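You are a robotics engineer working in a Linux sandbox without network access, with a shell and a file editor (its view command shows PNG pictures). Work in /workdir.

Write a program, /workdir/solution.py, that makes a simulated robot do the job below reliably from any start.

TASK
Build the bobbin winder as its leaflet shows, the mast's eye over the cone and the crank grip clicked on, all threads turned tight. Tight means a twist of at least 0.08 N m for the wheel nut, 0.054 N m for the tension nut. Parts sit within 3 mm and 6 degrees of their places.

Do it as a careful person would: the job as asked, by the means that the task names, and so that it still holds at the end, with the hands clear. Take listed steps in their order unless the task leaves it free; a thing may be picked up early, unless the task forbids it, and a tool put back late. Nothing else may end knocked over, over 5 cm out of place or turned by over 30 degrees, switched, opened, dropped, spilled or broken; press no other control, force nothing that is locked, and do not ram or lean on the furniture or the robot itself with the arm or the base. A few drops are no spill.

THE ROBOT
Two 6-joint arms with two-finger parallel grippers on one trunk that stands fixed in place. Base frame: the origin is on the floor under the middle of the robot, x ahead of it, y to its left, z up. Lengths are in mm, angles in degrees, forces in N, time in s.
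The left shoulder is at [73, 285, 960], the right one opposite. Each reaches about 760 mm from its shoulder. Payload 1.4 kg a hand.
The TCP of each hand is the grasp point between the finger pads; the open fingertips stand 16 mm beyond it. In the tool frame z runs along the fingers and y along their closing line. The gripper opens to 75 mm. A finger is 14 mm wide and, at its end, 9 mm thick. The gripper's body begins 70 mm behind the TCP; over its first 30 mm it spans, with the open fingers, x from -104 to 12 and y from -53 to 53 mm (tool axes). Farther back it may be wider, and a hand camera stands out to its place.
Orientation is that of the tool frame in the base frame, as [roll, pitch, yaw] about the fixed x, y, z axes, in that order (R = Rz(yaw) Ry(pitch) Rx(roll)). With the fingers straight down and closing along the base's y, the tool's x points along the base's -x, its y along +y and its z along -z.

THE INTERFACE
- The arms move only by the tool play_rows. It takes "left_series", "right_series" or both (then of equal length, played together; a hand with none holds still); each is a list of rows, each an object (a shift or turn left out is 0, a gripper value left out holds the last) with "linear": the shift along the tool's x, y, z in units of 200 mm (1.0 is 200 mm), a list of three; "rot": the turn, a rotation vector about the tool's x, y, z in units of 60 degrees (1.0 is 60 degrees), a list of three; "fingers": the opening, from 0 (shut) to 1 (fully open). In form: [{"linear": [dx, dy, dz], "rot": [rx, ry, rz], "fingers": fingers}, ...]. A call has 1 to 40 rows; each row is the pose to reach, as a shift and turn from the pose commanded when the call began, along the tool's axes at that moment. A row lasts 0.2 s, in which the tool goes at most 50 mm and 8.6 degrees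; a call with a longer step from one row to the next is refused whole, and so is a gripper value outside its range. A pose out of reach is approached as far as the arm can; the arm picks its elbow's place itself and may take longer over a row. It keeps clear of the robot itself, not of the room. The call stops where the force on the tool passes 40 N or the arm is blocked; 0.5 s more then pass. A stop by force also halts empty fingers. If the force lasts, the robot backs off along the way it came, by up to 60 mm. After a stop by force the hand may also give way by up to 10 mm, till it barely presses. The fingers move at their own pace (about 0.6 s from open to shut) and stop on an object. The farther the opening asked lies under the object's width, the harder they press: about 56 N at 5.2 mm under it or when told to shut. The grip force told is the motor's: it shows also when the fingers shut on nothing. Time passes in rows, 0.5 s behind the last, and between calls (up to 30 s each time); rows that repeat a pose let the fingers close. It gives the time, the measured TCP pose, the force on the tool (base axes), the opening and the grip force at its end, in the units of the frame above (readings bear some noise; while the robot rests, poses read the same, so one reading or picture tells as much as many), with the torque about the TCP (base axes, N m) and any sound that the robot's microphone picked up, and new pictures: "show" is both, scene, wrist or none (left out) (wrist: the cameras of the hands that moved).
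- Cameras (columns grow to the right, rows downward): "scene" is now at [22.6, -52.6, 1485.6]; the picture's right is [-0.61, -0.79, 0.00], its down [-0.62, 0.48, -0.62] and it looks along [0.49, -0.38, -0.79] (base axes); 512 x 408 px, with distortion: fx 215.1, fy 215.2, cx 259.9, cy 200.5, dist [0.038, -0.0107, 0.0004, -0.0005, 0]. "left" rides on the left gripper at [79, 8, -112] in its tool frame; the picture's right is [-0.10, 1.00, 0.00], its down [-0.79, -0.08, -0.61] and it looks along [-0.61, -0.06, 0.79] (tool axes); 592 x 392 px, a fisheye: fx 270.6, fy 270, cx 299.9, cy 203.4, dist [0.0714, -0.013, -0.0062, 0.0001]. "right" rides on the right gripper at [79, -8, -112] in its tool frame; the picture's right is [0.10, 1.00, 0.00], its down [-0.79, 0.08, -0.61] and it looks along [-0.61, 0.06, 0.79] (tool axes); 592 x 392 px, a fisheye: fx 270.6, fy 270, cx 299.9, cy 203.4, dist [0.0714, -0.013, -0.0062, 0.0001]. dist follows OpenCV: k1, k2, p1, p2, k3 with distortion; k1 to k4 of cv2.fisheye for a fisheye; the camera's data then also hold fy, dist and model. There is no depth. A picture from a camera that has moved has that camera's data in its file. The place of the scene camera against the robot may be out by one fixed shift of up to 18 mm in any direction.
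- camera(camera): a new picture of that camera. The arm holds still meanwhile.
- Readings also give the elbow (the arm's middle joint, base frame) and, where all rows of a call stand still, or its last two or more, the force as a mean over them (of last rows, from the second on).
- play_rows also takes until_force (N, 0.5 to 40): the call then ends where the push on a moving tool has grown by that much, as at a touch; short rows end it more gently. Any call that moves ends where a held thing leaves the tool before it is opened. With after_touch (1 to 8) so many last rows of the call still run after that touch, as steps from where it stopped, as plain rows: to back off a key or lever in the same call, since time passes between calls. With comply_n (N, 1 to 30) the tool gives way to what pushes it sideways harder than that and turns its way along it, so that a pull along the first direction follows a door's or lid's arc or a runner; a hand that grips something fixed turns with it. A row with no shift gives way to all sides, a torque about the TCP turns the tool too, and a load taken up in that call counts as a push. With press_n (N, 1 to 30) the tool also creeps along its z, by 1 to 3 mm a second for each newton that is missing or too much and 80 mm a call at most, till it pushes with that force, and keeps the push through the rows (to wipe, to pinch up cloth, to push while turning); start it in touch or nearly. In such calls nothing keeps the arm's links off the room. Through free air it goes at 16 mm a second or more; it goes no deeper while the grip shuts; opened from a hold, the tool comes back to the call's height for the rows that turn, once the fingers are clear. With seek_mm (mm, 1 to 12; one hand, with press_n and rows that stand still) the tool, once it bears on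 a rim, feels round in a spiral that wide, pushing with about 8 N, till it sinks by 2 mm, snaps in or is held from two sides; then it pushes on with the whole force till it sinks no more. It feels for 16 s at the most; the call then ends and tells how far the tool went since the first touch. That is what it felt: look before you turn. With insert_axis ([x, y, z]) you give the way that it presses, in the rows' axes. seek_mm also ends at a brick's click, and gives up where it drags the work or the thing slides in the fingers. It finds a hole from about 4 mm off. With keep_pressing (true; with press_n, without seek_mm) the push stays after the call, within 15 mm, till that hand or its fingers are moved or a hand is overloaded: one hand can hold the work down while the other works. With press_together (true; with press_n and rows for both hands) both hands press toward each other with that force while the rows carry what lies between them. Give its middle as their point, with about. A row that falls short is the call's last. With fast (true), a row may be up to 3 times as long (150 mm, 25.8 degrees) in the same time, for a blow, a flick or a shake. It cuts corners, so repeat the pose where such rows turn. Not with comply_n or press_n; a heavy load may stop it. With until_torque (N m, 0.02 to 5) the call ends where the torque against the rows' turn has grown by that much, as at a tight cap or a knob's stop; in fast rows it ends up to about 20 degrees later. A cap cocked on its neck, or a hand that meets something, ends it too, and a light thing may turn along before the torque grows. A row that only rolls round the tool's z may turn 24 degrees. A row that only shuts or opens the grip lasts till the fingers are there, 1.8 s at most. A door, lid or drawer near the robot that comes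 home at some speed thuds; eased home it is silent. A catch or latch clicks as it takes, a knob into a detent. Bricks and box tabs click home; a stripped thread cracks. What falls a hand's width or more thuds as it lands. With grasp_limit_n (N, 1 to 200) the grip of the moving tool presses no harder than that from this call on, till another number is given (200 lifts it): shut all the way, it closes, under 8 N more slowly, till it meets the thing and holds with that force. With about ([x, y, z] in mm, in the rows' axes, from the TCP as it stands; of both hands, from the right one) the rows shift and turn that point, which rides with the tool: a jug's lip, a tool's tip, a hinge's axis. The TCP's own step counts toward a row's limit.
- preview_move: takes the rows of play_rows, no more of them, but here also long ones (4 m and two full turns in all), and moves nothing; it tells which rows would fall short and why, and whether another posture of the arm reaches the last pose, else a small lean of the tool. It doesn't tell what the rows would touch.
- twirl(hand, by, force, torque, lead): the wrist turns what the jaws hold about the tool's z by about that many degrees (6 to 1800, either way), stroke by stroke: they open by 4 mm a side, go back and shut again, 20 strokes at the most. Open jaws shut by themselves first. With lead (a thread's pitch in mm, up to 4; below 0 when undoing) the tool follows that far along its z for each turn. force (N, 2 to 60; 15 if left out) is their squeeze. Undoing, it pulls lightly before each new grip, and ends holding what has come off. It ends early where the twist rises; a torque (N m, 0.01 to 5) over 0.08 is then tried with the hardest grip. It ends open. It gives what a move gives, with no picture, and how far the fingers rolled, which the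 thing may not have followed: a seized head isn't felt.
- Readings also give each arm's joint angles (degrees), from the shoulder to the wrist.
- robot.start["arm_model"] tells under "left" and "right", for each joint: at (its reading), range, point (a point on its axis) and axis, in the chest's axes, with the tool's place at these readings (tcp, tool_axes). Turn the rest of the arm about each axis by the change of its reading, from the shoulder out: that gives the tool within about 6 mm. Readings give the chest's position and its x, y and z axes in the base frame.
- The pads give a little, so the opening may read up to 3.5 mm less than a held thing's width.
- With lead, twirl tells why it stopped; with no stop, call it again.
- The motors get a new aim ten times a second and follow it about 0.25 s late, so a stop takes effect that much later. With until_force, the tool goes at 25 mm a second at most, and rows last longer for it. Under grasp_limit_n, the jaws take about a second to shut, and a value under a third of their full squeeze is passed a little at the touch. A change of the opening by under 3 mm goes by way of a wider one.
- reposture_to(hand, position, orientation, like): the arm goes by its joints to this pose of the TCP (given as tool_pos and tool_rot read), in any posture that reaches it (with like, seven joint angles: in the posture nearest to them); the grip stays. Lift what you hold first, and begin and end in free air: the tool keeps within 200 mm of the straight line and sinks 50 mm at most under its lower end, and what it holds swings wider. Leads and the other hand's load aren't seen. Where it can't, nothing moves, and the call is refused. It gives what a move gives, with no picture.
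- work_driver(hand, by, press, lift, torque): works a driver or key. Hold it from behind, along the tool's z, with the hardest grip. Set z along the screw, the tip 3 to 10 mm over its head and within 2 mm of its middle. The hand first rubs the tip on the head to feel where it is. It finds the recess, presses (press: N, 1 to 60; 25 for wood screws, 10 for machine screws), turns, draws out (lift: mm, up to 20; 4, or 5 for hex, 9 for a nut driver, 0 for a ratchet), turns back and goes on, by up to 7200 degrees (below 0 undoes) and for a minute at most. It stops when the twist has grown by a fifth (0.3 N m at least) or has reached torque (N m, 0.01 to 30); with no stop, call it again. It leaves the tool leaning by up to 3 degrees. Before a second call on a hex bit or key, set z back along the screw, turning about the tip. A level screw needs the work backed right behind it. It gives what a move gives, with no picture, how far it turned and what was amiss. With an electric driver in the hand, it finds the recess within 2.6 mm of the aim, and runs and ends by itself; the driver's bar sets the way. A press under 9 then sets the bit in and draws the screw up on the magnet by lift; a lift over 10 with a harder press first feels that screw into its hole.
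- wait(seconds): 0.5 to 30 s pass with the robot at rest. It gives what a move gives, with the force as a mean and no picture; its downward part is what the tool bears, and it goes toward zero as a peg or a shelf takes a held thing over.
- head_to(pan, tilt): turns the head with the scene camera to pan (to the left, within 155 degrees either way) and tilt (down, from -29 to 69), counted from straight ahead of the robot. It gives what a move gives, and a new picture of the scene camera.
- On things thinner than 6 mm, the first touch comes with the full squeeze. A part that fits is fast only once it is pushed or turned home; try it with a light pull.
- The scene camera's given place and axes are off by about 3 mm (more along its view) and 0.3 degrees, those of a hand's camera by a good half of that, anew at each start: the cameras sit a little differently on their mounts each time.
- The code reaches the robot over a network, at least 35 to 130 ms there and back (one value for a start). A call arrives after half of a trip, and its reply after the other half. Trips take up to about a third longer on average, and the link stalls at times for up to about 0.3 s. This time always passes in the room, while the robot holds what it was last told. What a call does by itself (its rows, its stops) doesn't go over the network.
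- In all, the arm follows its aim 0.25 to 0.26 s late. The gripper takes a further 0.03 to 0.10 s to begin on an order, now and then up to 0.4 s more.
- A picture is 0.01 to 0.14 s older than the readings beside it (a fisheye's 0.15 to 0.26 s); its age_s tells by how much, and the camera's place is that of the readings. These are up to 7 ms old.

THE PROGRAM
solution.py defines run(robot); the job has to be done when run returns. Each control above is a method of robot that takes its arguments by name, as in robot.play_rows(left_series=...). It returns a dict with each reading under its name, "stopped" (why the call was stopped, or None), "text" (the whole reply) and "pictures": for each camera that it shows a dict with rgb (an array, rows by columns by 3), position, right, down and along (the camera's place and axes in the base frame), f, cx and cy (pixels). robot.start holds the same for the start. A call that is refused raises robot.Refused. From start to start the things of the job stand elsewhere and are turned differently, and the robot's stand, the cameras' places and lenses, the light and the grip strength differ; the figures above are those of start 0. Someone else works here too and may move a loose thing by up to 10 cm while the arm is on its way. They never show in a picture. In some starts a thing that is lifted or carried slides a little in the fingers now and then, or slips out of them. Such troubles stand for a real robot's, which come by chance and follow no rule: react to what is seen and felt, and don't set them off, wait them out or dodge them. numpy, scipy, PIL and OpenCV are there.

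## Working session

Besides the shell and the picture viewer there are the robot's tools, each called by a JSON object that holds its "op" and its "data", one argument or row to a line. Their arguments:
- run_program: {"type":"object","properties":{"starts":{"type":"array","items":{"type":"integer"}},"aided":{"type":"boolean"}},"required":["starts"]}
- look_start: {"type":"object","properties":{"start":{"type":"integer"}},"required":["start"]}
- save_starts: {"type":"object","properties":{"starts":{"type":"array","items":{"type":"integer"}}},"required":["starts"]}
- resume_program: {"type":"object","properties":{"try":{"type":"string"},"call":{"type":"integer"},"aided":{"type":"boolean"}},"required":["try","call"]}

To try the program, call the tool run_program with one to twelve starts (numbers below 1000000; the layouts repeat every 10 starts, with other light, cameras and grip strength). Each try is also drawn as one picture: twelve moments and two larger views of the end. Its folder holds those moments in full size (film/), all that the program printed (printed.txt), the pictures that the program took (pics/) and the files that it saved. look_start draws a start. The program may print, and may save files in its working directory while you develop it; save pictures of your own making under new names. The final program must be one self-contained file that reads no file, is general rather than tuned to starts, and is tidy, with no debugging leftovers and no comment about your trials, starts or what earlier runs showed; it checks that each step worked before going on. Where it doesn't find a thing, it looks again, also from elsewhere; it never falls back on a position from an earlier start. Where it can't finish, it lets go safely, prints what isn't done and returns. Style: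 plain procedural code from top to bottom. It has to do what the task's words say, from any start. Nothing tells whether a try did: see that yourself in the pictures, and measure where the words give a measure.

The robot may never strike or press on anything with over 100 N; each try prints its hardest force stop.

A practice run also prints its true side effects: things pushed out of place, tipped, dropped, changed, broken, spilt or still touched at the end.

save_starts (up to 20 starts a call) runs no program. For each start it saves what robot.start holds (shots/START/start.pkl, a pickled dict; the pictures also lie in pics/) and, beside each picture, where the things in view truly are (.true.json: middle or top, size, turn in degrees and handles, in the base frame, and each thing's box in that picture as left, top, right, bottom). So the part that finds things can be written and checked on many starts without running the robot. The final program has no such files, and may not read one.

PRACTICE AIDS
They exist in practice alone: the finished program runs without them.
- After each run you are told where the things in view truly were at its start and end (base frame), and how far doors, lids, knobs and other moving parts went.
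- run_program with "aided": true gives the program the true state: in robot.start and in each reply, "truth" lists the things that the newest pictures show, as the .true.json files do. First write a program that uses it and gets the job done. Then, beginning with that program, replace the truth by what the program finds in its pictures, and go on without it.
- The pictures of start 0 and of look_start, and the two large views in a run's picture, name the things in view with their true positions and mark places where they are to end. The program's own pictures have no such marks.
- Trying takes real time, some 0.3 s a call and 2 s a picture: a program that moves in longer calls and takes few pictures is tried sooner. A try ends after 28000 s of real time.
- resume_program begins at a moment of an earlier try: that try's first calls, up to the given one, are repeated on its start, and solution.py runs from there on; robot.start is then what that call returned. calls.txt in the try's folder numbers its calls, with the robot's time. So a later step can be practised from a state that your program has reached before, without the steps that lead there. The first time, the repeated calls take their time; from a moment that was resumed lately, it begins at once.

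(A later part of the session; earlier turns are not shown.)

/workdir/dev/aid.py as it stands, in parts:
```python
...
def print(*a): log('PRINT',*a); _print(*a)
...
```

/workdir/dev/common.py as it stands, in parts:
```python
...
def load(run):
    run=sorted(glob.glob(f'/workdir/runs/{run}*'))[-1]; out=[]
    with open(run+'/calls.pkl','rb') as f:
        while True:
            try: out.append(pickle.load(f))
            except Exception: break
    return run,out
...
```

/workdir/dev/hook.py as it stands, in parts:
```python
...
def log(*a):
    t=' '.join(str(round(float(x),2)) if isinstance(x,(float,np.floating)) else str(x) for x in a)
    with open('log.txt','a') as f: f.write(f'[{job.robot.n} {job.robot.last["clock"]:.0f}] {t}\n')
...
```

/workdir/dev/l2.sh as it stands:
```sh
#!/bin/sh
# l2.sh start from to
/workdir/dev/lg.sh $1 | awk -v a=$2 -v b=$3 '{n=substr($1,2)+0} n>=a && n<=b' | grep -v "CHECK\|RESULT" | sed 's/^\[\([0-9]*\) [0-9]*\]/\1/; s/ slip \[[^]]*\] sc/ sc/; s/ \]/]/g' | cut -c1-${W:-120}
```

```bash
cd /workdir; cat dev/seattest.py dev/conetest2.py dev/common.py dev/crop.py
```

```text
exec(open('/workdir/dev/common.py').read())
def state(run,n):
    f=[f for f in sorted(glob.glob(run+'/ckpt_*'),key=lambda f:int(f.split('_')[-1][:-4])) if int(f.split('_')[-1][:-4])<=n][-1]
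    st,_=pickle.load(open(f,'rb')); job.base=st['base']; job.things=st['things']; job.sightings=[]; job.rng=np.random.default_rng(0); job.unknown=[]
    for t in job.things: t.shape=SHAPES[t.kind]
def truth(L,n,name):
    e=[e for e in L if e[0]=='call' and e[1]<=n and any(t['name']==name for t in e[4].get('truth',[]))][-1]; t=[t for t in e[4]['truth'] if t['name']==name][0]
    return t
def tb(L,n,name):
    b=truth(L,n,'winder base'); B=shift(*b['centre'][:2],TABLE)@turn('z',b['yaw']); t=truth(L,n,name); return apply(inv(B),t['centre']).round(1),t['tilt']
if __name__=='__main__':
  ims=[]
  for r,lo,hi in (('025_start70',1141,1150),('025_start78',1418,1426)):
    run,L=load(r); state(run,lo); ns=[e[1] for e in L if e[0]=='view' and lo<=e[1]<=hi]; print(r,ns,tb(L,ns[-1],'thread mast'))
    mast=[t for t in job.things if t.kind=='mast'][0]
    for k in range(len(ns)):
        vs=[get_view(run,L,n) for n in ns[k:]+ns[:k]]; it=iter(vs[1:]+vs+vs)
        look_at=lambda *a,**k: next(it)
        def find_again(t): raise Trouble('x')
        mast.T=job.base.T@shift(*SOCKET,6); views=[vs[0]]; ok=is_seated(mast,STEPS[-1],views); print('  ',ns[k],ok,len(views),step_of(shift(*-np.r_[SOCKET,6])@mast.seat).round(1))
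        im=canvas(vs[0],1.5,.8); draw(im,vs[0],mast.shape,mast.T,1.5,r=9); ims.append(label(im,ns[k]))
    vs=[get_view(run,L,n) for n in ns[-2:]]; it=iter(vs); print('  eye',eye_is_over_cone(mast))
  sheet(ims[:6],2)
exec(open('/workdir/dev/seattest.py').read().split("if __name__")[0])
def chroma(view):
    r,_,b=np.moveaxis(view.rgb.astype(np.float32),2,0); c=(60+250*np.clip((r-b)/(r+b+15),0,0.75)); return Record(**{**vars(view),'rgb':np.dstack([c,0*c+150,0*c+150])})
make=lambda P:[solid([(P['r1'],P['z1']),(P['ra'],30),(P['rb'],60),(P['r2'],P['z2']-2.5),(P['r3'],P['z2'])])]
P=dict(r1=18.5,z1=5.5,ra=17.55,rb=15.4,r2=13.75,z2=86.2,r3=12.4)
ims=[]; items=[]
for s in ('027_start81','027_start82','027_start83','027_start84','027_start85','027_start87'):
    run,L=load(s); lines=open(run+'/log.txt').read().split('\n'); i=[k for k,l in enumerate(lines) if 'STEP cone' in l][0]; j=[k for k,l in enumerate(lines) if 'STEP mast' in l][0]
    ns=[(int(l[1:].split()[0]),l.split()[2]) for l in lines[i:j] if ' touch ' in l or ' seated ' in l][-6:]
    for n,what in ns:
        es=[e for e in L if e[0]=='fit' and e[2]=='cone' and e[1]<=n]; e=es[-1]; n=e[1]; state(run,n); v=get_view(run,L,n)
        cone=[t for t in job.things if t.kind=='cone'][0]; cone.T=e[4]; rel=inv(e[7])@e[4]
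        b=sight_base(v,keep=False); anchor(v,False); T=v.T@rel
        if what=='seated' : T=job.base.T@shift(*HOLE,24)
        cover=placed(SHAPES['cone'][:0],T)+[solid([(12.3,86.3),(12.3,95)],at=T)]
        cv=chroma(v); ray=unit(T[:3,3]+48*UP-v.T[:3,3]); fs=[fit_edges(cv,lambda at:visible_edges(cv,make(P),at,()),shift(*a*ray)@T,(1,1,.1,3,3,3),(9,6,4,3,2,2),T) for a in (0,)]; f=max(fs,key=lambda f:f.score); c,tilt=tb(L,n,'winding cone')
        err=apply(inv(job.base.T)@f.T,(0,0,47.5))-c; old=apply(inv(job.base.T)@T,(0,0,47.5))-c; r=inv(job.base.T)[:3,:3]@ray
        print(s[-2:],n,what,'base',round(b.score,2),b.count,'sc',np.round([f.score for f in fs],2),'err',err.round(1),'along',round(err@r,1),'old',old.round(1))
        if (s[-2:],n) in (('81',671),('81',679),('82',770),('82',778),('83',728),('83',730),('84',691),('87',631)): cv.rgb=cv.rgb[...,[0,0,0]]; ims.append(label(crop(cv,make(P),f.T,(0,0,40),half=72,size=400),f'{s[-2:]}:{n}'))
sheet(ims,4)
import sys,glob,pickle,time,os
for f in sorted(glob.glob('/workdir/src/*.py')): exec(compile(open(f).read(),f,'exec'),globals())
np.set_printoptions(precision=2,suppress=True,linewidth=200)
def canvas(view,sc=2,g=.7):
    im=cv2.resize(view.rgb[...,::-1],None,fx=sc,fy=sc,interpolation=cv2.INTER_CUBIC); return (255*(im/255.)**g).astype(np.uint8)
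def dots(im,uv,sc,col=(0,255,0),r=12):
    for p in np.reshape(uv,(-1,2)):
        if abs(p).max()<2000: cv2.circle(im,tuple(np.round(((p+.5)*sc-.5)*16).astype(int)),r,col,-1,cv2.LINE_AA,4)
def draw(im,view,shape,T,sc,col=(0,255,0),cover=(),r=12): dots(im,visible_edges(view,shape,T,cover)[1],sc,col,r)
def sheet(ims,cols,name='/workdir/out/a.png'):
    H=max(i.shape[0] for i in ims);W=max(i.shape[1] for i in ims)
    ims=[np.pad(i,((0,H-i.shape[0]),(0,W-i.shape[1]),(0,0))) for i in ims]
    while len(ims)%cols: ims.append(ims[0]*0)
    cv2.imwrite(name,np.vstack([np.hstack(ims[i:i+cols]) for i in range(0,len(ims),cols)]))
def label(im,t,at=(3,14),col=(0,255,255)):
    im=np.ascontiguousarray(im); cv2.putText(im,str(t),tuple(map(int,at)),0,.45,col,1,cv2.LINE_AA); return im
def load(run):
    run=sorted(glob.glob(f'/workdir/runs/{run}*'))[-1]; out=[]
    with open(run+'/calls.pkl','rb') as f:
        while True:
            try: out.append(pickle.load(f))
            except Exception: break
    return run,out
def get_view(run,L,n,hand=None):
    v=[e for e in L if e[0]=='view' and e[1]==n and (hand is None or e[2]['hand']==hand)][-1]; d=v[2]; cam=d['hand'] or 'scene'
    ns=[e[1] for e in L if e[0]=='call' and cam in e[4]['pictures']]; fs=sorted(glob.glob(f'{run}/pics/*_{cam}.png'),key=lambda f:int(os.path.basename(f).split('_')[0]))
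    pic=dict([e for e in L if e[0]=='call' and e[1]==n][0][4]['pictures'][cam]); pic['rgb']=cv2.imread(fs[ns.index(n)-len(ns)])[...,::-1].copy()
    job.arms={h:Record(fault=f if len(f)==14 else np.r_[f+np.r_[0,-1.7,1.5,-1.4,np.zeros(8)],0,0],mount=m,q=d.get('q'),play=d.get('play'),width=d.get('width'),holds=None) for h,(f,m) in v[3].items()}
    view=view_of(pic,d['hand']); view.n=n; return view
def reading(r,h): return pose(Rotation.from_euler('xyz',r[h+'_tool_rot'],degrees=True).as_matrix(),r[h+'_tool_pos'])
def crop(v,shape,T,p,half=13,size=220,raw=False,cover=(),more=()):
    c=pixels(v,apply(T,p)); d=norm(apply(T,p)-v.T[:3,3]); hp=half*270/d; sc=size/2/hp
    M=np.array([[sc,0,size/2-sc*c[0]],[0,sc,size/2-sc*c[1]]]); im=cv2.warpAffine(v.rgb[...,::-1],M,(size,size),flags=cv2.INTER_CUBIC).astype(float)
    lo,hi=np.percentile(im,[1,98]); im=(255*np.clip((im-lo*.6)/(hi-lo*.6+1),0,1)**.8).astype(np.uint8)
    if not raw:
        for (sh,TT,cv),col in zip([(shape,T,cover)]+list(more),[(0,0,255),(0,255,0),(255,255,0),(255,0,255)]*9):
            for u in visible_edges(v,sh,TT,cv)[1]:
                if abs(M@np.r_[u,1]).max()<2000: cv2.circle(im,tuple(np.round((M@np.r_[u,1])*16).astype(int)),13,col,-1,cv2.LINE_AA,4)
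    return im[::-1,::-1].copy()
def dimfit(make,P,free,items,spread,iters=4,prior=1.5):
    """items: records with view,T,cover. Gauss-Newton on the shape's numbers with poses free."""
    from scipy.spatial import cKDTree
    P=dict(P); P0=dict(P)
    for it in range(iters):
        H=np.eye(len(free))/prior**2; g=np.array([(P0[k]-P[k])/prior**2 for k in free]); sc=[]
        for m in items:
            v=m.view; T0=getattr(m,'T0',m.T); f=fit_edges(v,lambda at:visible_edges(v,make(P),at,m.cover),m.T,spread,(3,2,2),T0); m.T=f.T; m.score=f.score; sc.append(f.score)
            E,uv,nn=visible_edges(v,make(P),m.T,m.cover)
            if len(E)<10: continue
            reach=3 if it<iters-2 else 2
            off,con=nearest_edges(v.rgb.astype(np.float32),uv,nn,reach); w=np.clip(con/.06,0,1)**2/(1+(off/(.3*reach+.2))**2)**2*E[:,9]
            moved=project(v,apply(inv(v.T)@m.T,E[:,:3]+.05*np.eye(3)[:,None])); sl=np.sum((moved-uv)*nn,-1).T/.05
            Jp=np.column_stack([np.radians(np.cross(E[:,:3],sl)),sl]); Jd=[]
            for k in free:
                E2=outline(v,make({**P,k:P[k]+.05}),m.T); d,i=cKDTree(np.c_[E2[:,:3],E2[:,6:9]*2]).query(np.c_[E[:,:3],E[:,6:9]*2]); dd=E2[i,:3]-E[:,:3]; dd-=np.sum(dd*E[:,3:6],1,keepdims=True)*E[:,3:6]
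                Jd.append(np.where(norm(dd,axis=1)<.08,np.sum(dd*sl,1)/.05,0))
            Jd=np.array(Jd).T; A=Jp.T@(Jp*w[:,None])+np.diag(1/np.square(spread)); B=Jp.T@(Jd*w[:,None])
            H+=Jd.T@(Jd*w[:,None])-B.T@np.linalg.solve(A,B); g+=Jd.T@(w*off)-B.T@np.linalg.solve(A,Jp.T@(w*off)-step_of(inv(T0)@m.T)/np.square(spread))
        st=np.linalg.solve(H,g)
        for k,s in zip(free,st): P[k]+=float(np.clip(1.3*s,-1,1))
    print('score',np.round(np.mean(sc),3),len(items),{k:(round(P[k],2),round(float(s),2)) for k,s in zip(free,np.sqrt(np.diag(inv(H))))})
    return P
def plot(series,W=330,H=330,title=''):
    im=np.full((H,W,3),255,np.uint8); P=np.vstack([np.c_[x,y] for x,y in series]); lo,hi=P.min(0),P.max(0); hi=np.maximum(hi,lo+1e-6)
    f=lambda p:np.c_[20+(p[:,0]-lo[0])/(hi[0]-lo[0])*(W-30),H-20-(p[:,1]-lo[1])/(hi[1]-lo[1])*(H-40)].astype(np.int32)
    for v in (0,):
        cv2.polylines(im,[f(np.array([[lo[0],v],[hi[0],v]])),f(np.array([[v,lo[1]],[v,hi[1]]]))],False,(200,200,200))
    for (x,y),c in zip(series,[(200,0,0),(0,0,200),(0,150,0),(150,0,150),(0,130,200)]*5):
        u=f(np.c_[x,y]); cv2.polylines(im,[u],False,c,1,cv2.LINE_AA)
        for p in u: cv2.circle(im,tuple(map(int,p)),2,c,-1)
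    return label(im,f'{title} x {lo[0]:.1f}..{hi[0]:.1f} y {lo[1]:.2f}..{hi[1]:.2f}',col=(0,0,0))
# crop.py run:kind:n,n ... : crops round the last (or best) fit of that kind
exec(open('/workdir/dev/common.py').read())
ims=[]; size=int(os.environ.get('SIZE',380))
for arg in sys.argv[1:]:
    r,kind,ns=arg.split(':'); run,L=load(r); allv=[e[1] for e in L if e[0]=='view']
    for n in map(int,ns.split(',')):
        fs=[e for e in L if e[0]=='fit' and e[2]==kind]; n=min([e[1] for e in fs],key=lambda m:abs(m-n)); fs=[e for e in fs if e[1]==n]; e=max(fs,key=lambda e:e[5]) if os.environ.get('BEST') else fs[-1]
        v=get_view(run,L,n); v.T=e[7]; sh=SHAPES[kind]; top=sh[0].z[-1] if kind!='mast' else 155
        ims.append(label(crop(v,sh,e[4],(0,0,top/2),half=float(os.environ.get('HALF',0)) or max(top,2*sh[0].r.max()+2*sh[0].half.max())*.6+14,size=size,cover=e[8],raw=bool(os.environ.get('RAW'))),f'{r[-2:]}:{n} {e[5]:.2f}/{e[6]}'))
sheet(ims,int(os.environ.get('COLS',5)))
```

```bash
cd /workdir; cat dev/lg.sh; cat runs/027_start80/log.txt | tail -12; cat dev/calls.py; for s in 81 82 83 84 85 86 87 88 89; do echo == $s; grep -E "STEP|PRINT|END" runs/027_start$s/log.txt | sed 's/^\[\([0-9]*\) [0-9]*\]/\1/' | awk '{printf "%s; ", $0} END {print ""}' | sed 's/STEP //g' | cut -c1-900; done
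```

```text
#!/bin/sh
# lg.sh start [from-line-pattern]
f=$(ls -d /workdir/runs/*_start$1 | tail -1)/log.txt
if [ -n "$2" ]; then sed -n "/$2/,\$p" $f; else cat $f; fi | sed 's/np.float64//g; s/  */ /g; s/\[ /[/g; s/\. / /g; s/\.\]/]/g; s/-0 /0 /g; s/; the commanded.*//' | cut -c1-${W:-170}
[32 54]   takeover moved [-0.1  0.1 -0.4  0.3  0.1  0. ] 1.8
[40 65] PRINT Not done (something holds the left arm back): washer, wheel, wheel nut, crank grip, spindle, tyre, bobbin, disc, disc, spring, tension nut, rod, seat, cone, mast
[45 76] END cpu 11.44
exec(open('/workdir/dev/common.py').read())
run,L=load(sys.argv[1]); a,b=int(sys.argv[2]),int(sys.argv[3]); job.arms={h:Record(fault=AS_READ) for h in HANDS}; aim={}
for e in L:
    if e[0]!='call': continue
    n,name,k,r=e[1:]
    if name=='start': aim={h:reading(r,h) for h in HANDS}
    if 'clock' not in r: continue
    for h in HANDS:
        rows=k.get(h+'_series')
        if name=='reposture_to' and k['hand']==h: aim[h]=pose(Rotation.from_euler('xyz',k['orientation'],degrees=True).as_matrix(),k['position'])
        elif rows and 'linear' in rows[-1]: aim[h]=aim[h]@motion(np.r_[np.multiply(rows[-1]['rot'],60),np.multiply(rows[-1]['linear'],200)])
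        if a<=n<=b and (rows or k.get('hand')==h):
            q=joints_for(h,reading(r,h),AS_READ); ex=[l for l in r['text'].split('\n') if l.strip() and not l.startswith(('left','right','chest','head','clock'))]
            print(n,name[:4],h[0],len(rows or []),'q',q.round(1),'aim-q',(joints_for(h,aim[h],AS_READ)-q).round(1),'d',(aim[h]-reading(r,h))[:3,3].round(0),'F',r[h+'_wrist_force'],'w',r[h+'_grip_width'],r['stopped'] or '',ex or '')
    if r.get('stopped'): aim={h:reading(r,h) for h in HANDS}
== 81
76 washer 0; 108 wheel 0; 176 wheel nut 0; 258 crank grip 0; 283 spindle 0; 317 tyre 0; 353 bobbin 0; 382 disc 0; 408 disc 0; 444 spring 0; 473 tension nut 0; 560 rod 0; 596 seat 0; 643 cone 0; 679 mast 0; 763 END cpu 142.7; 
== 82
73 washer 0; 106 wheel 0; 144 wheel nut 0; 226 crank grip 0; 256 spindle 0; 286 tyre 0; 341 bobbin 0; 367 disc 0; 399 disc 0; 434 spring 0; 466 tension nut 0; 646 rod 0; 692 seat 0; 727 cone 0; 758 PRINT Trying the cone again: the cone didn't go on; 761 cone 1; 778 mast 0; 863 mast 1; 881 PRINT Trying the mast again: something holds the left arm back; 887 mast 2; 896 PRINT Trying the mast again: something holds the left arm back; 902 mast 3; 911 PRINT Trying the mast again: something holds the left arm back; 917 mast 4; 926 PRINT Trying the mast again: something holds the left arm back; 932 mast 5; 941 PRINT Trying the mast again: something holds the left arm back; 947 mast 6; 956 PRINT Trying the mast again: something holds the left arm back; 962 mast 7; 971 PRINT Trying the mast again: something holds the left arm back; 974 PRINT Not done (the mast could not be fitted): mast; 979 END c
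== 83
78 washer 0; 106 wheel 0; 134 wheel nut 0; 217 crank grip 0; 249 spindle 0; 275 tyre 0; 310 bobbin 0; 334 disc 0; 362 disc 0; 393 spring 0; 429 tension nut 0; 599 rod 0; 623 seat 0; 654 cone 0; 663 PRINT Trying the cone again: the cone isn't where it was; 669 cone 1; 678 PRINT Trying the cone again: the cone isn't where it was; 684 cone 2; 693 PRINT Trying the cone again: the cone isn't where it was; 699 cone 3; 797 PRINT The cone shows poorly in its place, and nowhere else.; 797 mast 0; 883 END cpu 155.92; 
== 84
76 washer 0; 107 wheel 0; 182 wheel nut 0; 276 crank grip 0; 307 spindle 0; 337 tyre 0; 376 bobbin 0; 407 disc 0; 436 disc 0; 466 spring 0; 502 tension nut 0; 593 rod 0; 628 seat 0; 660 cone 0; 691 mast 0; 816 PRINT The mast shows poorly in its place, and nowhere else.; 824 END cpu 148.24; 
== 85
78 washer 0; 113 wheel 0; 140 wheel nut 0; 222 crank grip 0; 249 spindle 0; 276 tyre 0; 284 PRINT Trying the tyre again: the tyre isn't where it was; 292 tyre 1; 344 bobbin 0; 382 disc 0; 414 disc 0; 442 spring 0; 467 tension nut 0; 554 rod 0; 579 seat 0; 649 cone 0; 683 PRINT Trying the cone again: the cone didn't go on; 688 cone 1; 713 PRINT Trying the cone again: the cone didn't go on; 726 cone 2; 745 PRINT Trying the cone again: the cone has left the hand; 751 cone 3; 790 mast 0; 799 PRINT Trying the mast again: no hand can bring the mast to its place; 805 mast 1; 814 PRINT Trying the mast again: no hand can bring the mast to its place; 820 mast 2; 829 PRINT Trying the mast again: no hand can bring the mast to its place; 835 mast 3; 844 PRINT Trying the mast again: no hand can bring the mast to its place; 850 mast 4; 859 PRINT Trying the mast again: no hand can bring the mast to its 
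== 86
90 washer 0; 122 wheel 0; 160 wheel nut 0; 243 crank grip 0; 279 spindle 0; 307 tyre 0; 350 bobbin 0; 381 disc 0; 412 disc 0; 440 spring 0; 488 spring 1; 498 PRINT Trying the spring again: the fingers missed the spring; 504 spring 2; 514 PRINT Trying the spring again: the fingers missed the spring; 520 spring 3; 526 PRINT Trying the spring again: the fingers missed the spring; 532 spring 4; 539 PRINT Trying the spring again: the fingers missed the spring; 545 spring 5; 551 PRINT Trying the spring again: the fingers missed the spring; 557 spring 6; 565 PRINT Trying the spring again: the fingers missed the spring; 571 spring 7; 578 PRINT Trying the spring again: the fingers missed the spring; 581 PRINT Not done (the spring could not be fitted): spring, tension nut, rod, seat, cone, mast; 586 END cpu 102.31; 
== 87
69 washer 0; 106 wheel 0; 135 wheel nut 0; 217 crank grip 0; 244 spindle 0; 283 tyre 0; 337 bobbin 0; 363 disc 0; 395 disc 0; 426 spring 0; 459 tension nut 0; 545 rod 0; 579 seat 0; 609 cone 0; 637 mast 0; 715 mast 1; 755 END cpu 133.14; 
== 88
78 washer 0; 143 wheel 0; 172 wheel nut 0; 298 crank grip 0; 337 spindle 0; 345 PRINT Trying the spindle again: the spindle isn't where it was; 351 spindle 1; 357 PRINT Trying the spindle again: the spindle isn't where it was; 363 spindle 2; 369 PRINT Trying the spindle again: the spindle isn't where it was; 375 spindle 3; 381 PRINT Trying the spindle again: the spindle isn't where it was; 387 spindle 4; 393 PRINT Trying the spindle again: the spindle isn't where it was; 399 spindle 5; 405 PRINT Trying the spindle again: the spindle isn't where it was; 411 spindle 6; 417 PRINT Trying the spindle again: the spindle isn't where it was; 423 spindle 7; 429 PRINT Trying the spindle again: the spindle isn't where it was; 432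 PRINT Not done (the spindle could not be fitted): spindle, tyre, bobbin, disc, disc, spring, tension nut, rod, seat, cone, mast; 437 END cpu 95.06; 
== 89
78 washer 0; 113 wheel 0; 178 wheel nut 0; 260 crank grip 0; 288 spindle 0; 312 tyre 0; 359 bobbin 0; 392 disc 0; 418 disc 0; 443 spring 0; 468 tension nut 0; 582 rod 0; 616 PRINT Trying the rod again: the rod was not found; 622 rod 1; 650 PRINT Trying the rod again: the rod was not found; 656 rod 2; 684 PRINT Trying the rod again: the rod was not found; 690 rod 3; 736 PRINT Trying the rod again: the rod was not found; 742 rod 4; 770 PRINT Trying the rod again: the rod was not found; 776 rod 5; 822 PRINT Trying the rod again: the rod was not found; 828 rod 6; 856 PRINT Trying the rod again: the rod was not found; 862 rod 7; 908 PRINT Trying the rod again: the rod was not found; 911 PRINT Not done (the rod could not be fitted): rod, seat, cone, mast; 916 END cpu 181.87; 
```

```bash
cd /workdir; python dev/calls.py 027_start80 30 45 | cut -c1-220; echo; W=130 dev/l2.sh 82 466 646
```

```text
30 play l 8 q [-26.8  48.   46.1  58.5 -29.9 -42.6] aim-q [ 0.1  0.9 -1.7  1.1 -0.3 -0.1] d [ 1. -0. -0.] F [-0.8, 0.3, -0.2] w 75.1  
32 repo l 0 q [-26.9  48.   45.7  58.9 -29.8 -42.6] aim-q [ 0.1 -0.1  0.4 -0.3 -0.1 -0. ] d [ 0.  0. -1.] F [1.7, -0.3, 0.9] w 75.1  
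33 play l 7 q [-39.4  47.3  59.2  36.5 -14.8 -17.9] aim-q [-0.1  0.1 -0.2 -0.1  0.2  0.3] d [ 1. -1.  1.] F [1.5, -0.5, -0.7] w 75.1  
35 repo l 0 q [-39.3  47.4  59.4  36.4 -14.9 -17.9] aim-q [-0.  -0.1 -0.2  0.1  0.1  0.1] d [ 0. -0.  2.] F [-1.0, 0.0, -0.1] w 75.1  
36 play l 7 q [-46.3  24.3  86.1  30.7  -1.   -0.6] aim-q [-0.2 -0.9  0.6 -0.2  0.4  0.4] d [-2.  1.  4.] F [1.6, -0.3, 0.1] w 75.1  
38 repo l 0 q [-46.3  24.4  86.4  30.6  -0.9  -0.6] aim-q [-0.  -0.  -0.3  0.1 -0.1 -0.1] d [ 0. -1.  2.] F [0.3, 1.6, -0.9] w 75.1  
39 play l 9 q [-47.   68.1  33.2  41.2  -0.3   0.2] aim-q [-0.2  0.2 -2.6  0.8  0.1  0.2] d [ 2. -6. 13.] F [-0.5, 1.4, -0.9] w 75.1  
40 repo l 0 q [-47.   68.2  33.2  41.2  -0.3   0.2] aim-q [-0.  -0.2  0.   0.   0.   0. ] d [-0. -0.  2.] F [-0.7, -0.3, 0.1] w 75.1  
41 play l 2 q [-47.   68.5  33.   41.3  -0.2   0.2] aim-q [ 0.  -0.3  0.1 -0.2 -0.1 -0. ] d [ 0. -1.  3.] F [1.0, -1.0, 0.4] w 75.1  
42 play l 2 q [-47.   68.5  33.   41.3  -0.2   0.2] aim-q [ 0.  -0.3  0.1 -0.2 -0.1 -0. ] d [ 0. -1.  3.] F [0.4, -1.5, -0.1] w 75.1  
43 play l 7 q [-46.7  57.1  46.   40.3  -0.1   0.2] aim-q [ 0.1 -0.3 -0.6  0.6  0.  -0.1] d [1. 0. 6.] F [1.1, -2.4, 0.4] w 75.1  
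44 repo l 0 q [-46.8  57.   46.2  40.3  -0.    0.2] aim-q [ 0.1  0.1 -0.2 -0.1 -0.  -0. ] d [ 1. -0.  1.] F [0.0, -0.2, 0.2] w 75.1  
45 play l 25 q [ -0.  -21.3 113.8  77.4   0.2  -0.2] aim-q [ 0.2 -0.4  0.5  0.2 -0.  -0. ] d [-3.  1. -1.] F [1.2, -0.2, 0.2] w 75.1  

466 seated True 1 seen [0 -0.1 0] true [0.2 -1.5 0 0]
466 STEP tension nut 0
471 see tension nut insp 0.74 0.79 [2.5 0.6 1.5]
480 inspect mast True [2.7 -0.3 -1.5 92]
480 pick mast right tilt 17 at [-33 -34 157]
483 see mast pick 0.61 0.93 [-0.8 -1 2.5]
487 see mast pick 0.6 0.91 [-1.1 3.2 1.4]
491 see mast pick 0.6 0.92 [0.6 -1.8 1.9]
495 see mast pick 0.61 0.91 [-0.6 2.1 1.7]
503 picked w 2.2 sc 0.77 slip [0.3 -0.2 -0.6 -1.5 -0.3 0.2] err [2.3 -0.7 -4.5 93]
504 takeover moved [0 -0.1 0.6 -0.2 0 0.1] 1.1
511 laid mast [332 10 746] err [-1.6 0.8 0.9 92]
514 see tension nut insp 0.78 0.77 [0.4 -1 0.8]
514 pick tension nut right tilt 40 at [-6 1 19]
517 see tension nut pick 0.76 0.74 [0.3 1.9 2.1]
520 see tension nut pick 0.46 0.62 [-1.5 1.3 0.2]
524 see tension nut pick 0.42 0.65 [0.8 0.6 0.9]
528 see tension nut pick 0.5 0.62 [-0.6 -0.2 -0.1]
534 picked w 15.6 sc 0.53 slip [0.1 0.5 0 0.5 -0.1 1.6] err [-0.8 3.3 -2.4 0]
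542 laid tension nut [454 -163 740] err [-1 1.2 0 0]
547 see tension nut insp 0.82 0.77 [0.6 -3.2 0.8]
547 pick tension nut left tilt 35 at [-1 5 19]
550 see tension nut pick 0.79 0.75 [0.4 -0.3 0.9]
552 see tension nut pick 0.81 0.71 [0 -0.6 1.1]
555 picked w 16.6 sc 0.8 slip [0 0 0 0.2 -0.2 0.4] err [2.4 0 -0.5 0]
555 work yaw -10.0 stroke 120.0 tilt 35
556 takeover moved [0 0.1 -0.3 0.4 0 0] 1.2
558 near [0.9 1.6 7.8] true [1.2 1.9 7.8 1] sc 0.83 0.65
560 near [-0.5 1.5 4] true [-0.2 2 3.8 0] sc 0.82 0.7
562 touch [-0.3 0.1 0.1] true [0.3 -0.1 -0.2 0] sc 0.81 0.68
563 rub [0.2 -0.4] 1.0 [-0.7 0.7 0.2]
564 stroke 120 M -0.01 w 15.4 z -0.27 
566 touch [-0.3 0 -0.5] true [0.3 -0.1 -0.2 0] sc 0.75 0.75
568 touch [-0.1 -0.1 -0.4] true [0.3 -0.1 -0.2 0] sc 0.82 0.74
568 catches True
573 stroke 120 M 0.0 w 16.9 z -0.71 
577 stroke 120 M 0.02 w 16.6 z -0.63 
581 stroke 119 M -0.03 w 15.9 z -0.28 
585 stroke 120 M 0.03 w 16.6 z -1.99 
589 stroke 120 M -0.01 w 16.6 z -0.42 
593 stroke 120 M -0.01 w 15.9 z -2.7 
597 stroke 120 M 0.05 w 16.7 z -1.9 
601 stroke 120 M -0.02 w 16.7 z -2.08 
605 stroke 120 M 0.02 w 15.8 z -3.21 
609 stroke 120 M 0.07 w 16.6 z -2.71 
613 stroke 120 M 0.02 w 16.6 z -4.51 
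617 stroke 120 M 0.0 w 15.6 z -4.21 
621 stroke 120 M 0.0 w 16.7 z -3.89 
625 stroke 120 M 0.01 w 16.2 z -4.5 
629 stroke 120 M 0.05 w 15.6 z -4.9 
633 stroke 120 M 0.07 w 16.5 z -5.39 
637 stroke 31 M -0.08 w 16.1 z -5.39 STOP
641 stroke 2 M -0.14 w 16.7 z -5.49 STOP
642 touch [-0.1 -0.7 -6] true [0.3 -0.1 -6.2 0] sc 0.79 0.68
646 seated True 1 seen [-0.2 -0.1 0.3] true [0.3 -0.1 0 0]
646 STEP rod 0
```

```bash
cd /workdir; W=110 dev/l2.sh 83 429 599 | grep -v "stroke 1[0-9][0-9] M\|see "; echo; W=110 dev/l2.sh 88 172 298 | grep -v "see "
```

```text
429 seated True 1 seen [0.1 0 -0.1] true [0 -1 0 0]
429 STEP tension nut 0
432 pick tension nut right tilt -15 at [2 -1 19]
440 picked w 15.6 sc 0.67 slip [0 0.3 0 0.2 -0.1 0.1] err [-0.9 3.3 -0.7 0]
440 work yaw -120.0 stroke 60.0 tilt -15
443 near [-0.3 0.5 14.1] true [0 1 14.8 1] sc 0.77 0.76
445 near [-0.1 -0.5 5.3] true [0 0 5.8 1] sc 0.7 0.79
447 touch [0 -0.7 -0.4] true [0 0 -0.2 0] sc 0.69 0.73
448 rub [0 0.3] 1.0 [-0.7 -0.9 0.1]
449 stroke 60 M 0.02 w 15.6 z -0.13 
451 touch [-0.2 0.3 -0.1] true [0 0 -0.2 0] sc 0.7 0.73
453 touch [0 0 0.5] true [0 0 -0.2 0] sc 0.69 0.7
453 catches True
458 stroke 59 M 0.02 w 16.9 z -0.1 
462 stroke 60 M 0.01 w 16.6 z -1.51 
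466 stroke 59 M -0.01 w 16.0 z -1.1 
470 stroke 59 M 0.0 w 16.6 z -0.92 
474 stroke 60 M 0.02 w 16.9 z -0.71 
478 stroke 60 M 0.0 w 15.7 z -1.61 
482 stroke 60 M 0.0 w 16.8 z -1.29 
486 stroke 60 M 0.0 w 16.9 z -2.02 
490 stroke 60 M 0.05 w 15.7 z -1.94 
494 stroke 60 M -0.01 w 16.5 z -2.23 
498 stroke 60 M 0.04 w 17.0 z -2.53 
502 stroke 60 M 0.06 w 15.8 z -1.91 
506 stroke 60 M 0.01 w 16.7 z -2.22 
510 stroke 60 M 0.02 w 16.8 z -2.93 
514 stroke 60 M 0.05 w 16.0 z -3.1 
518 stroke 60 M -0.05 w 16.5 z -3.31 
522 stroke 60 M 0.03 w 16.9 z -3.62 
526 stroke 60 M 0.02 w 15.6 z -4.21 
530 stroke 60 M 0.02 w 16.8 z -3.93 
534 stroke 60 M 0.01 w 16.8 z -3.84 
538 stroke 60 M 0.03 w 15.7 z -4.12 
542 stroke 60 M 0.07 w 16.7 z -3.32 
546 stroke 60 M 0.01 w 16.7 z -4.41 
550 stroke 60 M 0.03 w 15.8 z -4.49 
554 stroke 60 M 0.01 w 16.4 z -6.22 
558 stroke 60 M -0.02 w 16.9 z -4.21 
562 stroke 60 M 0.05 w 15.7 z -6.12 
566 stroke 60 M 0.0 w 16.6 z -5.32 
570 stroke 60 M 0.01 w 16.5 z -6.11 
574 stroke 60 M 0.01 w 15.9 z -6.1 
578 stroke 60 M 0.02 w 16.4 z -4.8 
582 stroke 60 M 0.01 w 16.9 z -6.41 
586 stroke 59 M 0.04 w 15.8 z -6.89 
590 stroke 27 M -0.12 w 15.9 z -6.06 STOP
594 stroke 2 M -0.11 w 16.7 z -6.13 STOP
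595 touch [-0.2 -0.3 -6.3] true [0 1 -6.2 0] sc 0.71 0.74
599 seated True 1 seen [-0.3 0.2 0.3] true [0 1 0 0]
599 STEP rod 0

172 seated True 1 seen [-0.4 -0.8 0.3] true [-0.4 -0.5 0 0]
172 STEP wheel nut 0
177 pick wheel nut left tilt 35 at [0 5 19]
187 picked w 19.5 sc 0.76 slip [0.3 0 0 0 0 0.1] err [-2.4 1.6 -1 0]
187 work yaw 140.0 stroke 90.0 tilt 35
190 near [0.9 -2.2 16.6] true [0.8 -2.1 16.5 0] sc 0.77 0.74
192 near [0.1 -0.6 5.8] true [-0.4 -0.5 5.5 0] sc 0.74 0.77
194 touch [0.2 -0.1 0.1] true [0.4 0.1 0.5 0] sc 0.74 0.74
195 rub [-0.1 0.2] 1.0 [0.3 0 0.3]
196 stroke 90 M 0.04 w 19.3 z 0.11 
198 touch [0 0 -0.1] true [0.4 0.1 0.5 0] sc 0.74 0.72
200 touch [0 0.1 -0.1] true [0.4 0.1 0.5 0] sc 0.73 0.71
200 catches True
205 stroke 90 M 0.02 w 19.7 z -0.12 
209 stroke 90 M 0.04 w 19.7 z -0.79 
213 stroke 90 M 0.01 w 19.6 z -0.81 
217 stroke 90 M -0.01 w 19.6 z -0.82 
221 stroke 90 M 0.01 w 19.4 z -0.51 
225 stroke 90 M 0.02 w 19.4 z -1.28 
229 stroke 90 M 0.03 w 19.5 z -1.5 
233 stroke 90 M 0.03 w 19.3 z -1.89 
237 stroke 90 M 0.01 w 19.4 z -0.75 
241 stroke 90 M 0.05 w 19.7 z -3.03 
245 stroke 90 M 0.02 w 19.4 z -2.82 
249 stroke 90 M 0.04 w 19.5 z -2.5 
253 stroke 90 M 0.05 w 19.4 z -1.81 
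257 stroke 90 M 0.04 w 19.5 z -3.32 
261 stroke 90 M -0.01 w 19.4 z -3.62 
265 stroke 90 M 0.02 w 19.4 z -4.28 
269 stroke 90 M 0.01 w 19.2 z -3.71 
273 stroke 90 M 0.02 w 19.7 z -3.91 
277 stroke 90 M 0.04 w 19.4 z -4.09 
281 stroke 90 M 0.03 w 19.2 z -4.33 
285 stroke 90 M 0.04 w 19.5 z -4.85 
289 stroke 42 M -0.08 w 19.3 z -3.56 STOP
293 stroke 1 M 0.02 w 19.5 z -4.94 STOP
294 touch [0.8 0.3 -5.5] true [0.4 0.1 -5.5 0] sc 0.58 0.78
298 seated True 1 seen [0.2 0.1 0.5] true [0.4 0.1 0.5 0]
298 STEP crank grip 0
```

```bash
cd /workdir; ls runs/027_start81 | head -40; ls runs | wc -l; du -sh runs; df -h . | tail -1; grep -l -i "tight\|twist\|N m" runs/*/*.txt | head; python - <<'E'
exec(open('/workdir/dev/common.py').read())
run,L=load('027_start81')
e=[e for e in L if e[0]=='call' and e[4].get('truth')][-1]
for t in e[4]['truth']: print(t)
E
```

```text
calls.pkl
calls.txt
ckpt_108.pkl
ckpt_176.pkl
ckpt_258.pkl
ckpt_283.pkl
ckpt_317.pkl
ckpt_353.pkl
ckpt_382.pkl
ckpt_408.pkl
ckpt_444.pkl
ckpt_473.pkl
ckpt_560.pkl
ckpt_596.pkl
ckpt_643.pkl
ckpt_679.pkl
ckpt_76.pkl
ckpt_761.pkl
film
film.png
log.txt
pics
printed.txt
solution.py
73
1.9G	runs
/dev/vda        252G  3.4G   78G   5% /
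runs/011_start23/log.txt
runs/012_start23/log.txt
runs/014_start35/log.txt
runs/014_start36/log.txt
runs/014_start38/log.txt
runs/014_start39/log.txt
runs/019_start40/log.txt
runs/019_start40/printed.txt
runs/022_start47/log.txt
runs/023_start50/log.txt
{'name': 'winder base', 'centre': [465.0, 166.0, 772.0], 'size': [260.0, 100.0, 64.0], 'yaw': -33.0, 'tilt': 0, 'foot_top_z': [740.0, 804.0]}
{'name': 'thrust washer', 'centre': [508.0, 137.0, 763.0], 'size': [22.0, 22.0, 5.0], 'yaw': 0.0, 'tilt': 0, 'foot_top_z': [760.0, 765.0]}
{'name': 'drive wheel', 'centre': [508.0, 138.0, 778.0], 'size': [84.0, 84.0, 26.0], 'yaw': -157.0, 'tilt': 0, 'foot_top_z': [765.0, 791.0]}
{'name': 'winder spindle', 'centre': [555.0, 106.0, 779.0], 'size': [25.0, 25.0, 37.0], 'yaw': -139.0, 'tilt': 0, 'foot_top_z': [760.0, 797.0]}
{'name': 'rubber tyre', 'centre': [554.0, 106.0, 769.0], 'size': [27.0, 27.0, 9.0], 'yaw': -111.0, 'tilt': 0, 'foot_top_z': [764.0, 773.0]}
{'name': 'plastic bobbin', 'centre': [554.0, 106.0, 788.0], 'size': [20.0, 20.0, 12.0], 'yaw': -132.0, 'tilt': 0, 'foot_top_z': [782.0, 794.0]}
{'name': 'tension disc', 'centre': [430.0, 159.0, 775.0], 'size': [26.0, 26.0, 5.0], 'yaw': -13.0, 'tilt': 0, 'foot_top_z': [772.0, 777.0]}
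{'name': 'tension disc', 'centre': [430.0, 159.0, 780.0], 'size': [26.0, 26.0, 5.0], 'yaw': -55.0, 'tilt': 0, 'foot_top_z': [777.0, 782.0]}
{'name': 'tension spring', 'centre': [431.0, 159.0, 790.0], 'size': [12.0, 11.0, 16.0], 'yaw': -91.0, 'tilt': 0, 'foot_top_z': [782.0, 798.0]}
{'name': 'cone rod', 'centre': [382.0, 214.0, 788.0], 'size': [9.0, 9.0, 85.0], 'yaw': -20.0, 'tilt': 0, 'foot_top_z': [746.0, 831.0]}
{'name': 'cone seat', 'centre': [382.0, 214.0, 774.0], 'size': [46.0, 46.0, 28.0], 'yaw': -171.0, 'tilt': 0, 'foot_top_z': [760.0, 788.0]}
{'name': 'winding cone', 'centre': [382.0, 214.0, 812.0], 'size': [40.0, 38.0, 95.0], 'yaw': -162.0, 'tilt': 0, 'foot_top_z': [764.0, 859.0]}
{'name': 'thread mast', 'centre': [412.0, 214.0, 824.0], 'size': [66.0, 49.0, 158.0], 'yaw': -33.0, 'tilt': 2, 'foot_top_z': [743.0, 905.0]}
{'name': 'wheel nut', 'centre': [508.0, 137.0, 797.0], 'size': [22.0, 22.0, 11.0], 'yaw': 47.0, 'tilt': 0, 'foot_top_z': [792.0, 803.0]}
{'name': 'crank grip', 'centre': [495.0, 167.0, 792.0], 'size': [17.0, 17.0, 34.0], 'yaw': 44.0, 'tilt': 0, 'foot_top_z': [775.0, 809.0]}
{'name': 'tension nut', 'centre': [430.0, 159.0, 803.0], 'size': [18.0, 18.0, 10.0], 'yaw': -13.0, 'tilt': 0, 'foot_top_z': [798.0, 808.0]}
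```

```bash
cd /workdir; W=130 dev/l2.sh 86 440 520; echo; W=130 dev/l2.sh 84 466 502; echo;  W=130 dev/l2.sh 84 376 407
```

```text
440 seated True 1 seen [-0.3 -0.2 0.1] true [0.2 0.1 -4.5 0]
440 STEP spring 0
443 see spring insp 0.63 0.55 [0 0.5 0.1]
443 pick spring left tilt 30 at [1 4 21]
446 see spring pick 0.64 0.5 [0.3 0 0.2]
450 see spring pick 0.63 0.17 [-2.4 2 -0.5]
454 see spring pick 0.58 0.24 [-1.3 0.7 -0.7]
458 see spring pick 0.61 0.2 [-0.5 1.3 -0.5]
462 picked w 10.1 sc 0.3 slip [0.2 0 0 0.5 0 0] err [6.5 1.4 0.6 0]
462 work yaw 130.0 stroke 0.0 tilt 30
465 near [0.7 -1.3 14.8] true [5.7 2 15.8 0] sc 0.4 0.68
467 near [-0.3 0.2 4.4] true [4.8 4.1 5.8 1] sc 0.54 0.65
469 push 4 [-3.2 -2.4 -2.5]
469 in? False [-3.2 -2.4 -2.5]
470 touch [-1.9 -2.7 -1.3] true [3.7 1.1 -0.2 1] sc 0.46 0.68
471 rub [0.4 0.5] 2.0 [0.9 -0.3 -3.7]
471 in? True [0.9 -0.3 -3.7]
474 push 4 [1.9 -1.4 -22.9]
475 touch [3 -0.2 -22.1] true [8.5 2.3 -22.2 1] sc 0.52 0.63
475 lowered True
485 seated False 3 seen [0.1 0.1 18.2] true [9.2 3 0 0]
488 STEP spring 1
488 pick spring left tilt 15 at [0 2 21]
491 see spring pick 0.56 0.37 [-0.2 -2.1 0.1]
493 see spring pick 0.47 0.26 [-2.5 0.6 -1.3]
495 see spring pick 0.45 0.22 [-0.4 0.1 -0.3]
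497 see spring pick 0.42 0.26 [-0.6 0.1 -0.1]
498 PRINT Trying the spring again: the fingers missed the spring
504 STEP spring 2
504 pick spring left tilt 15 at [0 2 21]
507 see spring pick 0.58 0.34 [0 -2 0.3]
509 see spring pick 0.43 0.21 [0.8 1.9 -0.2]
513 see spring pick 0.42 0.19 [-1.2 -0.7 -0.7]
514 PRINT Trying the spring again: the fingers missed the spring
520 STEP spring 3
520 pick spring left tilt 15 at [0 2 21]

466 seated True 1 seen [-0.4 -0.2 -0.1] true [0.8 -0.3 -4.5 0]
466 STEP spring 0
469 see spring insp 0.58 0.47 [0.2 -2.8 0.4]
469 pick spring left tilt 50 at [-2 6 20]
472 see spring pick 0.67 0.3 [1.4 -0.4 0]
475 see spring pick 0.54 0.45 [2 -0.2 -0.7]
478 see spring pick 0.47 0.47 [1.2 -0.7 -1]
481 picked w 10.1 sc 0.53 slip [0.3 0.1 0 0.2 0.2 -0.2] err [-4.5 -1.2 0.9 0]
481 work yaw 110.0 stroke 0.0 tilt 51
484 near [-0.1 -0.6 13.2] true [-4.7 -3.5 13.8 0] sc 0.58 0.75
486 near [-0.6 0.1 3.2] true [-4.7 -3.5 5.8 0] sc 0.59 0.72
488 push 4 [-2.7 -2 -3.6]
488 in? True [-2.7 -2 -3.6]
493 push 3 [2.2 1.3 -21.1]
494 touch [3.2 3.2 -18.6] true [-1.2 -1.2 -18.2 1] sc 0.63 0.69
495 rub [0 -0] 2.0 [3.6 2.5 -17.7]
497 push 6 [2.9 2.5 -23.3]
498 touch [3.1 3.5 -23.1] true [-1.2 -1.2 -22.2 1] sc 0.74 0.68
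498 lowered True
502 seated True 1 seen [-0.1 0 -0.4] true [-0.5 -1.8 0 0]
502 STEP tension nut 0

376 seated True 1 seen [0.1 0.5 0.2] true [0.5 0.4 0.8 0]
376 STEP bobbin 0
379 see bobbin insp 0.91 0.76 [-2.4 1.2 0.7]
379 pick bobbin left tilt 30 at [1 4 18]
382 see bobbin pick 0.8 0.9 [1.7 -0.3 1.9]
384 see bobbin pick 0.66 0.74 [-0.1 -0.2 1.2]
387 picked w 18.8 sc 0.7 slip [0.3 -0.2 0 0.2 0.2 -0.2] err [2 -0.1 -0.9 0]
387 work yaw 130.0 stroke 0.0 tilt 30
390 near [-0.6 -0.5 15.9] true [1.9 1.9 15.3 13] sc 0.45 0.77
392 near [0.8 0.4 6.3] true [3.3 2 5.3 12] sc 0.41 0.74
393 in? False [-0.3 -0.6 1.4]
394 touch [-1.1 0.7 2.4] true [1.9 1.9 1.3 12] sc 0.38 0.77
395 rub [0 -0.2] 2.0 [-2.1 1.6 2]
395 in? False [-2.1 1.6 2]
396 rub [1.3 -1.2] 2.7 [-4.6 -2 -6.6]
396 in? True [-4.6 -2 -6.6]
398 push 3 [-2.8 -2.8 -8]
399 touch [-1.9 -2.4 -7.9] true [-0.8 -1.1 -8.7 12] sc 0.5 0.7
400 rub [0 -0] 2.0 [-2.1 -1.9 -10.2]
402 push 6 [-2.3 -3.3 -13.6]
403 touch [-1.4 -3.8 -13.3] true [-0.7 -2.5 -13.7 10] sc 0.44 0.76
403 lowered True
407 seated True 1 seen [0.1 -0.8 -0.1] true [0.6 -1 -0.1 0]
407 STEP disc 0
```

```bash
cd /workdir; cat > dev/picks.py <<'E'
import re,glob,sys,numpy as np,collections
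D=collections.defaultdict(list)
for f in sorted(glob.glob('/workdir/runs/02[4-9]_*/log.txt')+glob.glob('/workdir/runs/0[3-9]*/log.txt')):
    if len(sys.argv)>1 and sys.argv[1] not in f: continue
    cur=None
    for l in open(f):
        if re.search(r'\]  pick ',l): cur=[]; n0=l.split()[0]
        m=re.search(r'see (.*) pick (\S+) (\S+) \[(.*)\]',l)
        if m and cur is not None: cur.append((m[1],float(m[2]),float(m[3]),np.array(m[4].split(),float)))
        m=re.search(r'picked w (\S+) sc (\S+) .* err \[(.*?)\]',l)
        if m and cur: D[cur[0][0]].append((f.split('/')[-2][-2:]+n0,cur,np.array(m[3].split(),float)))
for k,v in D.items():
    s2=np.array([np.hypot(*c[1][3][:2]) for _,c,_ in v if len(c)>1]); tot=np.array([np.hypot(*sum(x[3] for x in c[1:])[:2]) for _,c,_ in v if len(c)>1])
    print(f'{k:12s} n={len(v)} first sc {np.percentile([c[0][1] for _,c,_ in v],[0,10,50]).round(2)} col {np.percentile([c[0][2] for _,c,_ in v],[0,10,50]).round(2)} | 2nd sc {np.percentile([c[1][1] for _,c,_ in v if len(c)>1],[0,10,50]).round(2)} shift {np.percentile(s2,[50,90,100]).round(1)} total {np.percentile(tot,[50,90,100]).round(1)} looks {np.mean([len(c) for _,c,_ in v]):.1f}')
E
python dev/picks.py
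```

```text
washer       n=14 first sc [0.68 0.7  0.76] col [0.73 0.75 0.77] | 2nd sc [0.68 0.7  0.72] shift [1.4 1.8 2. ] total [1.4 1.8 2.1] looks 2.8
wheel        n=15 first sc [0.68 0.7  0.74] col [0.66 0.72 0.86] | 2nd sc [0.46 0.56 0.7 ] shift [1.8 2.9 3.5] total [1.3 3.2 3.6] looks 3.1
wheel nut    n=14 first sc [0.65 0.7  0.76] col [0.43 0.54 0.78] | 2nd sc [0.65 0.66 0.7 ] shift [0.7 1.5 1.9] total [0.8 1.5 1.9] looks 2.1
crank grip   n=14 first sc [0.65 0.71 0.75] col [0.87 0.87 0.89] | 2nd sc [0.65 0.7  0.74] shift [1.1 2.1 3.3] total [0.9 2.  2.8] looks 2.7
spindle      n=13 first sc [0.55 0.55 0.63] col [0.29 0.3  0.47] | 2nd sc [0.41 0.44 0.49] shift [1.3 2.2 2.8] total [1.5 4.1 4.7] looks 3.1
tyre         n=14 first sc [0.69 0.7  0.79] col [0.66 0.67 0.71] | 2nd sc [0.5  0.66 0.73] shift [1.1 2.  2.1] total [1.1 1.8 2.1] looks 2.2
bobbin       n=13 first sc [0.73 0.74 0.76] col [0.49 0.85 0.9 ] | 2nd sc [0.57 0.58 0.67] shift [0.6 1.7 3.2] total [0.6 2.3 3.3] looks 2.5
disc         n=26 first sc [0.77 0.78 0.82] col [0.65 0.76 0.83] | 2nd sc [0.54 0.63 0.66] shift [1.4 2.1 2.3] total [1. 2. 3.] looks 2.9
spring       n=14 first sc [0.45 0.52 0.62] col [0.24 0.29 0.51] | 2nd sc [0.44 0.48 0.55] shift [1.6 2.8 3.4] total [1.3 3.4 5.8] looks 2.7
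tension nut  n=15 first sc [0.65 0.66 0.76] col [0.51 0.66 0.74] | 2nd sc [0.46 0.55 0.7 ] shift [1.1 2.3 3. ] total [1.1 2.7 3.6] looks 2.5
rod          n=11 first sc [0.64 0.64 0.69] col [0.41 0.56 0.65] | 2nd sc [0.68 0.69 0.73] shift [2.8 3.2 4. ] total [2.5 3.4 3.8] looks 3.4
seat         n=15 first sc [0.47 0.74 0.76] col [0.28 0.31 0.53] | 2nd sc [0.48 0.57 0.68] shift [1.1 2.2 3.2] total [1.  2.3 3.2] looks 2.3
cone         n=20 first sc [0.45 0.53 0.62] col [0.48 0.56 0.69] | 2nd sc [0.46 0.55 0.63] shift [2.1 3.6 3.8] total [2.1 4.9 6.3] looks 3.2
mast         n=29 first sc [0.48 0.53 0.63] col [0.64 0.74 0.88] | 2nd sc [0.  0.4 0.6] shift [1.9 3.4 5.8] total [2.3 3.7 7. ] looks 3.0
```

```bash
cd /workdir; grep -H "left the\|SLID\|thud" runs/*/log.txt | sed 's/runs\///; s/\/log.txt//' | awk '{k=$1; sub(/:.*/,"",k); c[k]++; if (c[k]<=3) print}' | cut -c1-220
```

```text
013_start23:[294 532] ['stopped in row 7 (right hand): the held thing left the tool; the commanded pose is now the measured one']
025_start72:[424 860]  picked w 9.7 sc 0.68 slip [-0. -0.  0. -0.  0.  0.] err [3.6 2.2 0.3 1. ] SLID 5.06
025_start72:[426 867]   near [ 0.   0.1 13.6] true [-1.7  0.8 15.8 22. ] slip [ 0.1  0.1 -0.1] sc 0.75 0.65 SLID 5.06
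025_start72:[428 870]   near [-0.5 -0.7  5.6] true [-1.9 -0.6  7.8 22. ] slip [ 0.2  0.1 -0.1] sc 0.71 0.66 SLID 5.06
025_start78:[1388 3047]  picked w 2.3 sc 0.65 slip [ 0. -0.  0.  0.  0.  0.] err [-0.3  1.5 -8.7 92. ] SLID 1.85
025_start78:[1390 3054]   near [ 0.7  2.5 16.9] true [-1.   7.8 16.1  1. ] slip [-0.4  0.1  0.1] sc 0.79 0.89 SLID 1.85
025_start78:[1392 3056]   near [-0.   1.4  7.6] true [-2.   6.2  7.2  1. ] slip [-0.3  0.3  0.2] sc 0.77 0.85 SLID 1.85
027_start85:[745 1534] PRINT Trying the cone again: the cone has left the hand
027_start85:[746 1534]   TEXT stopped in row 1 (left hand): the held thing left the tool; the commanded pose is now the measured one ['stopped in row 1 (left hand): the held thing left the tool; the commanded pose is now
```

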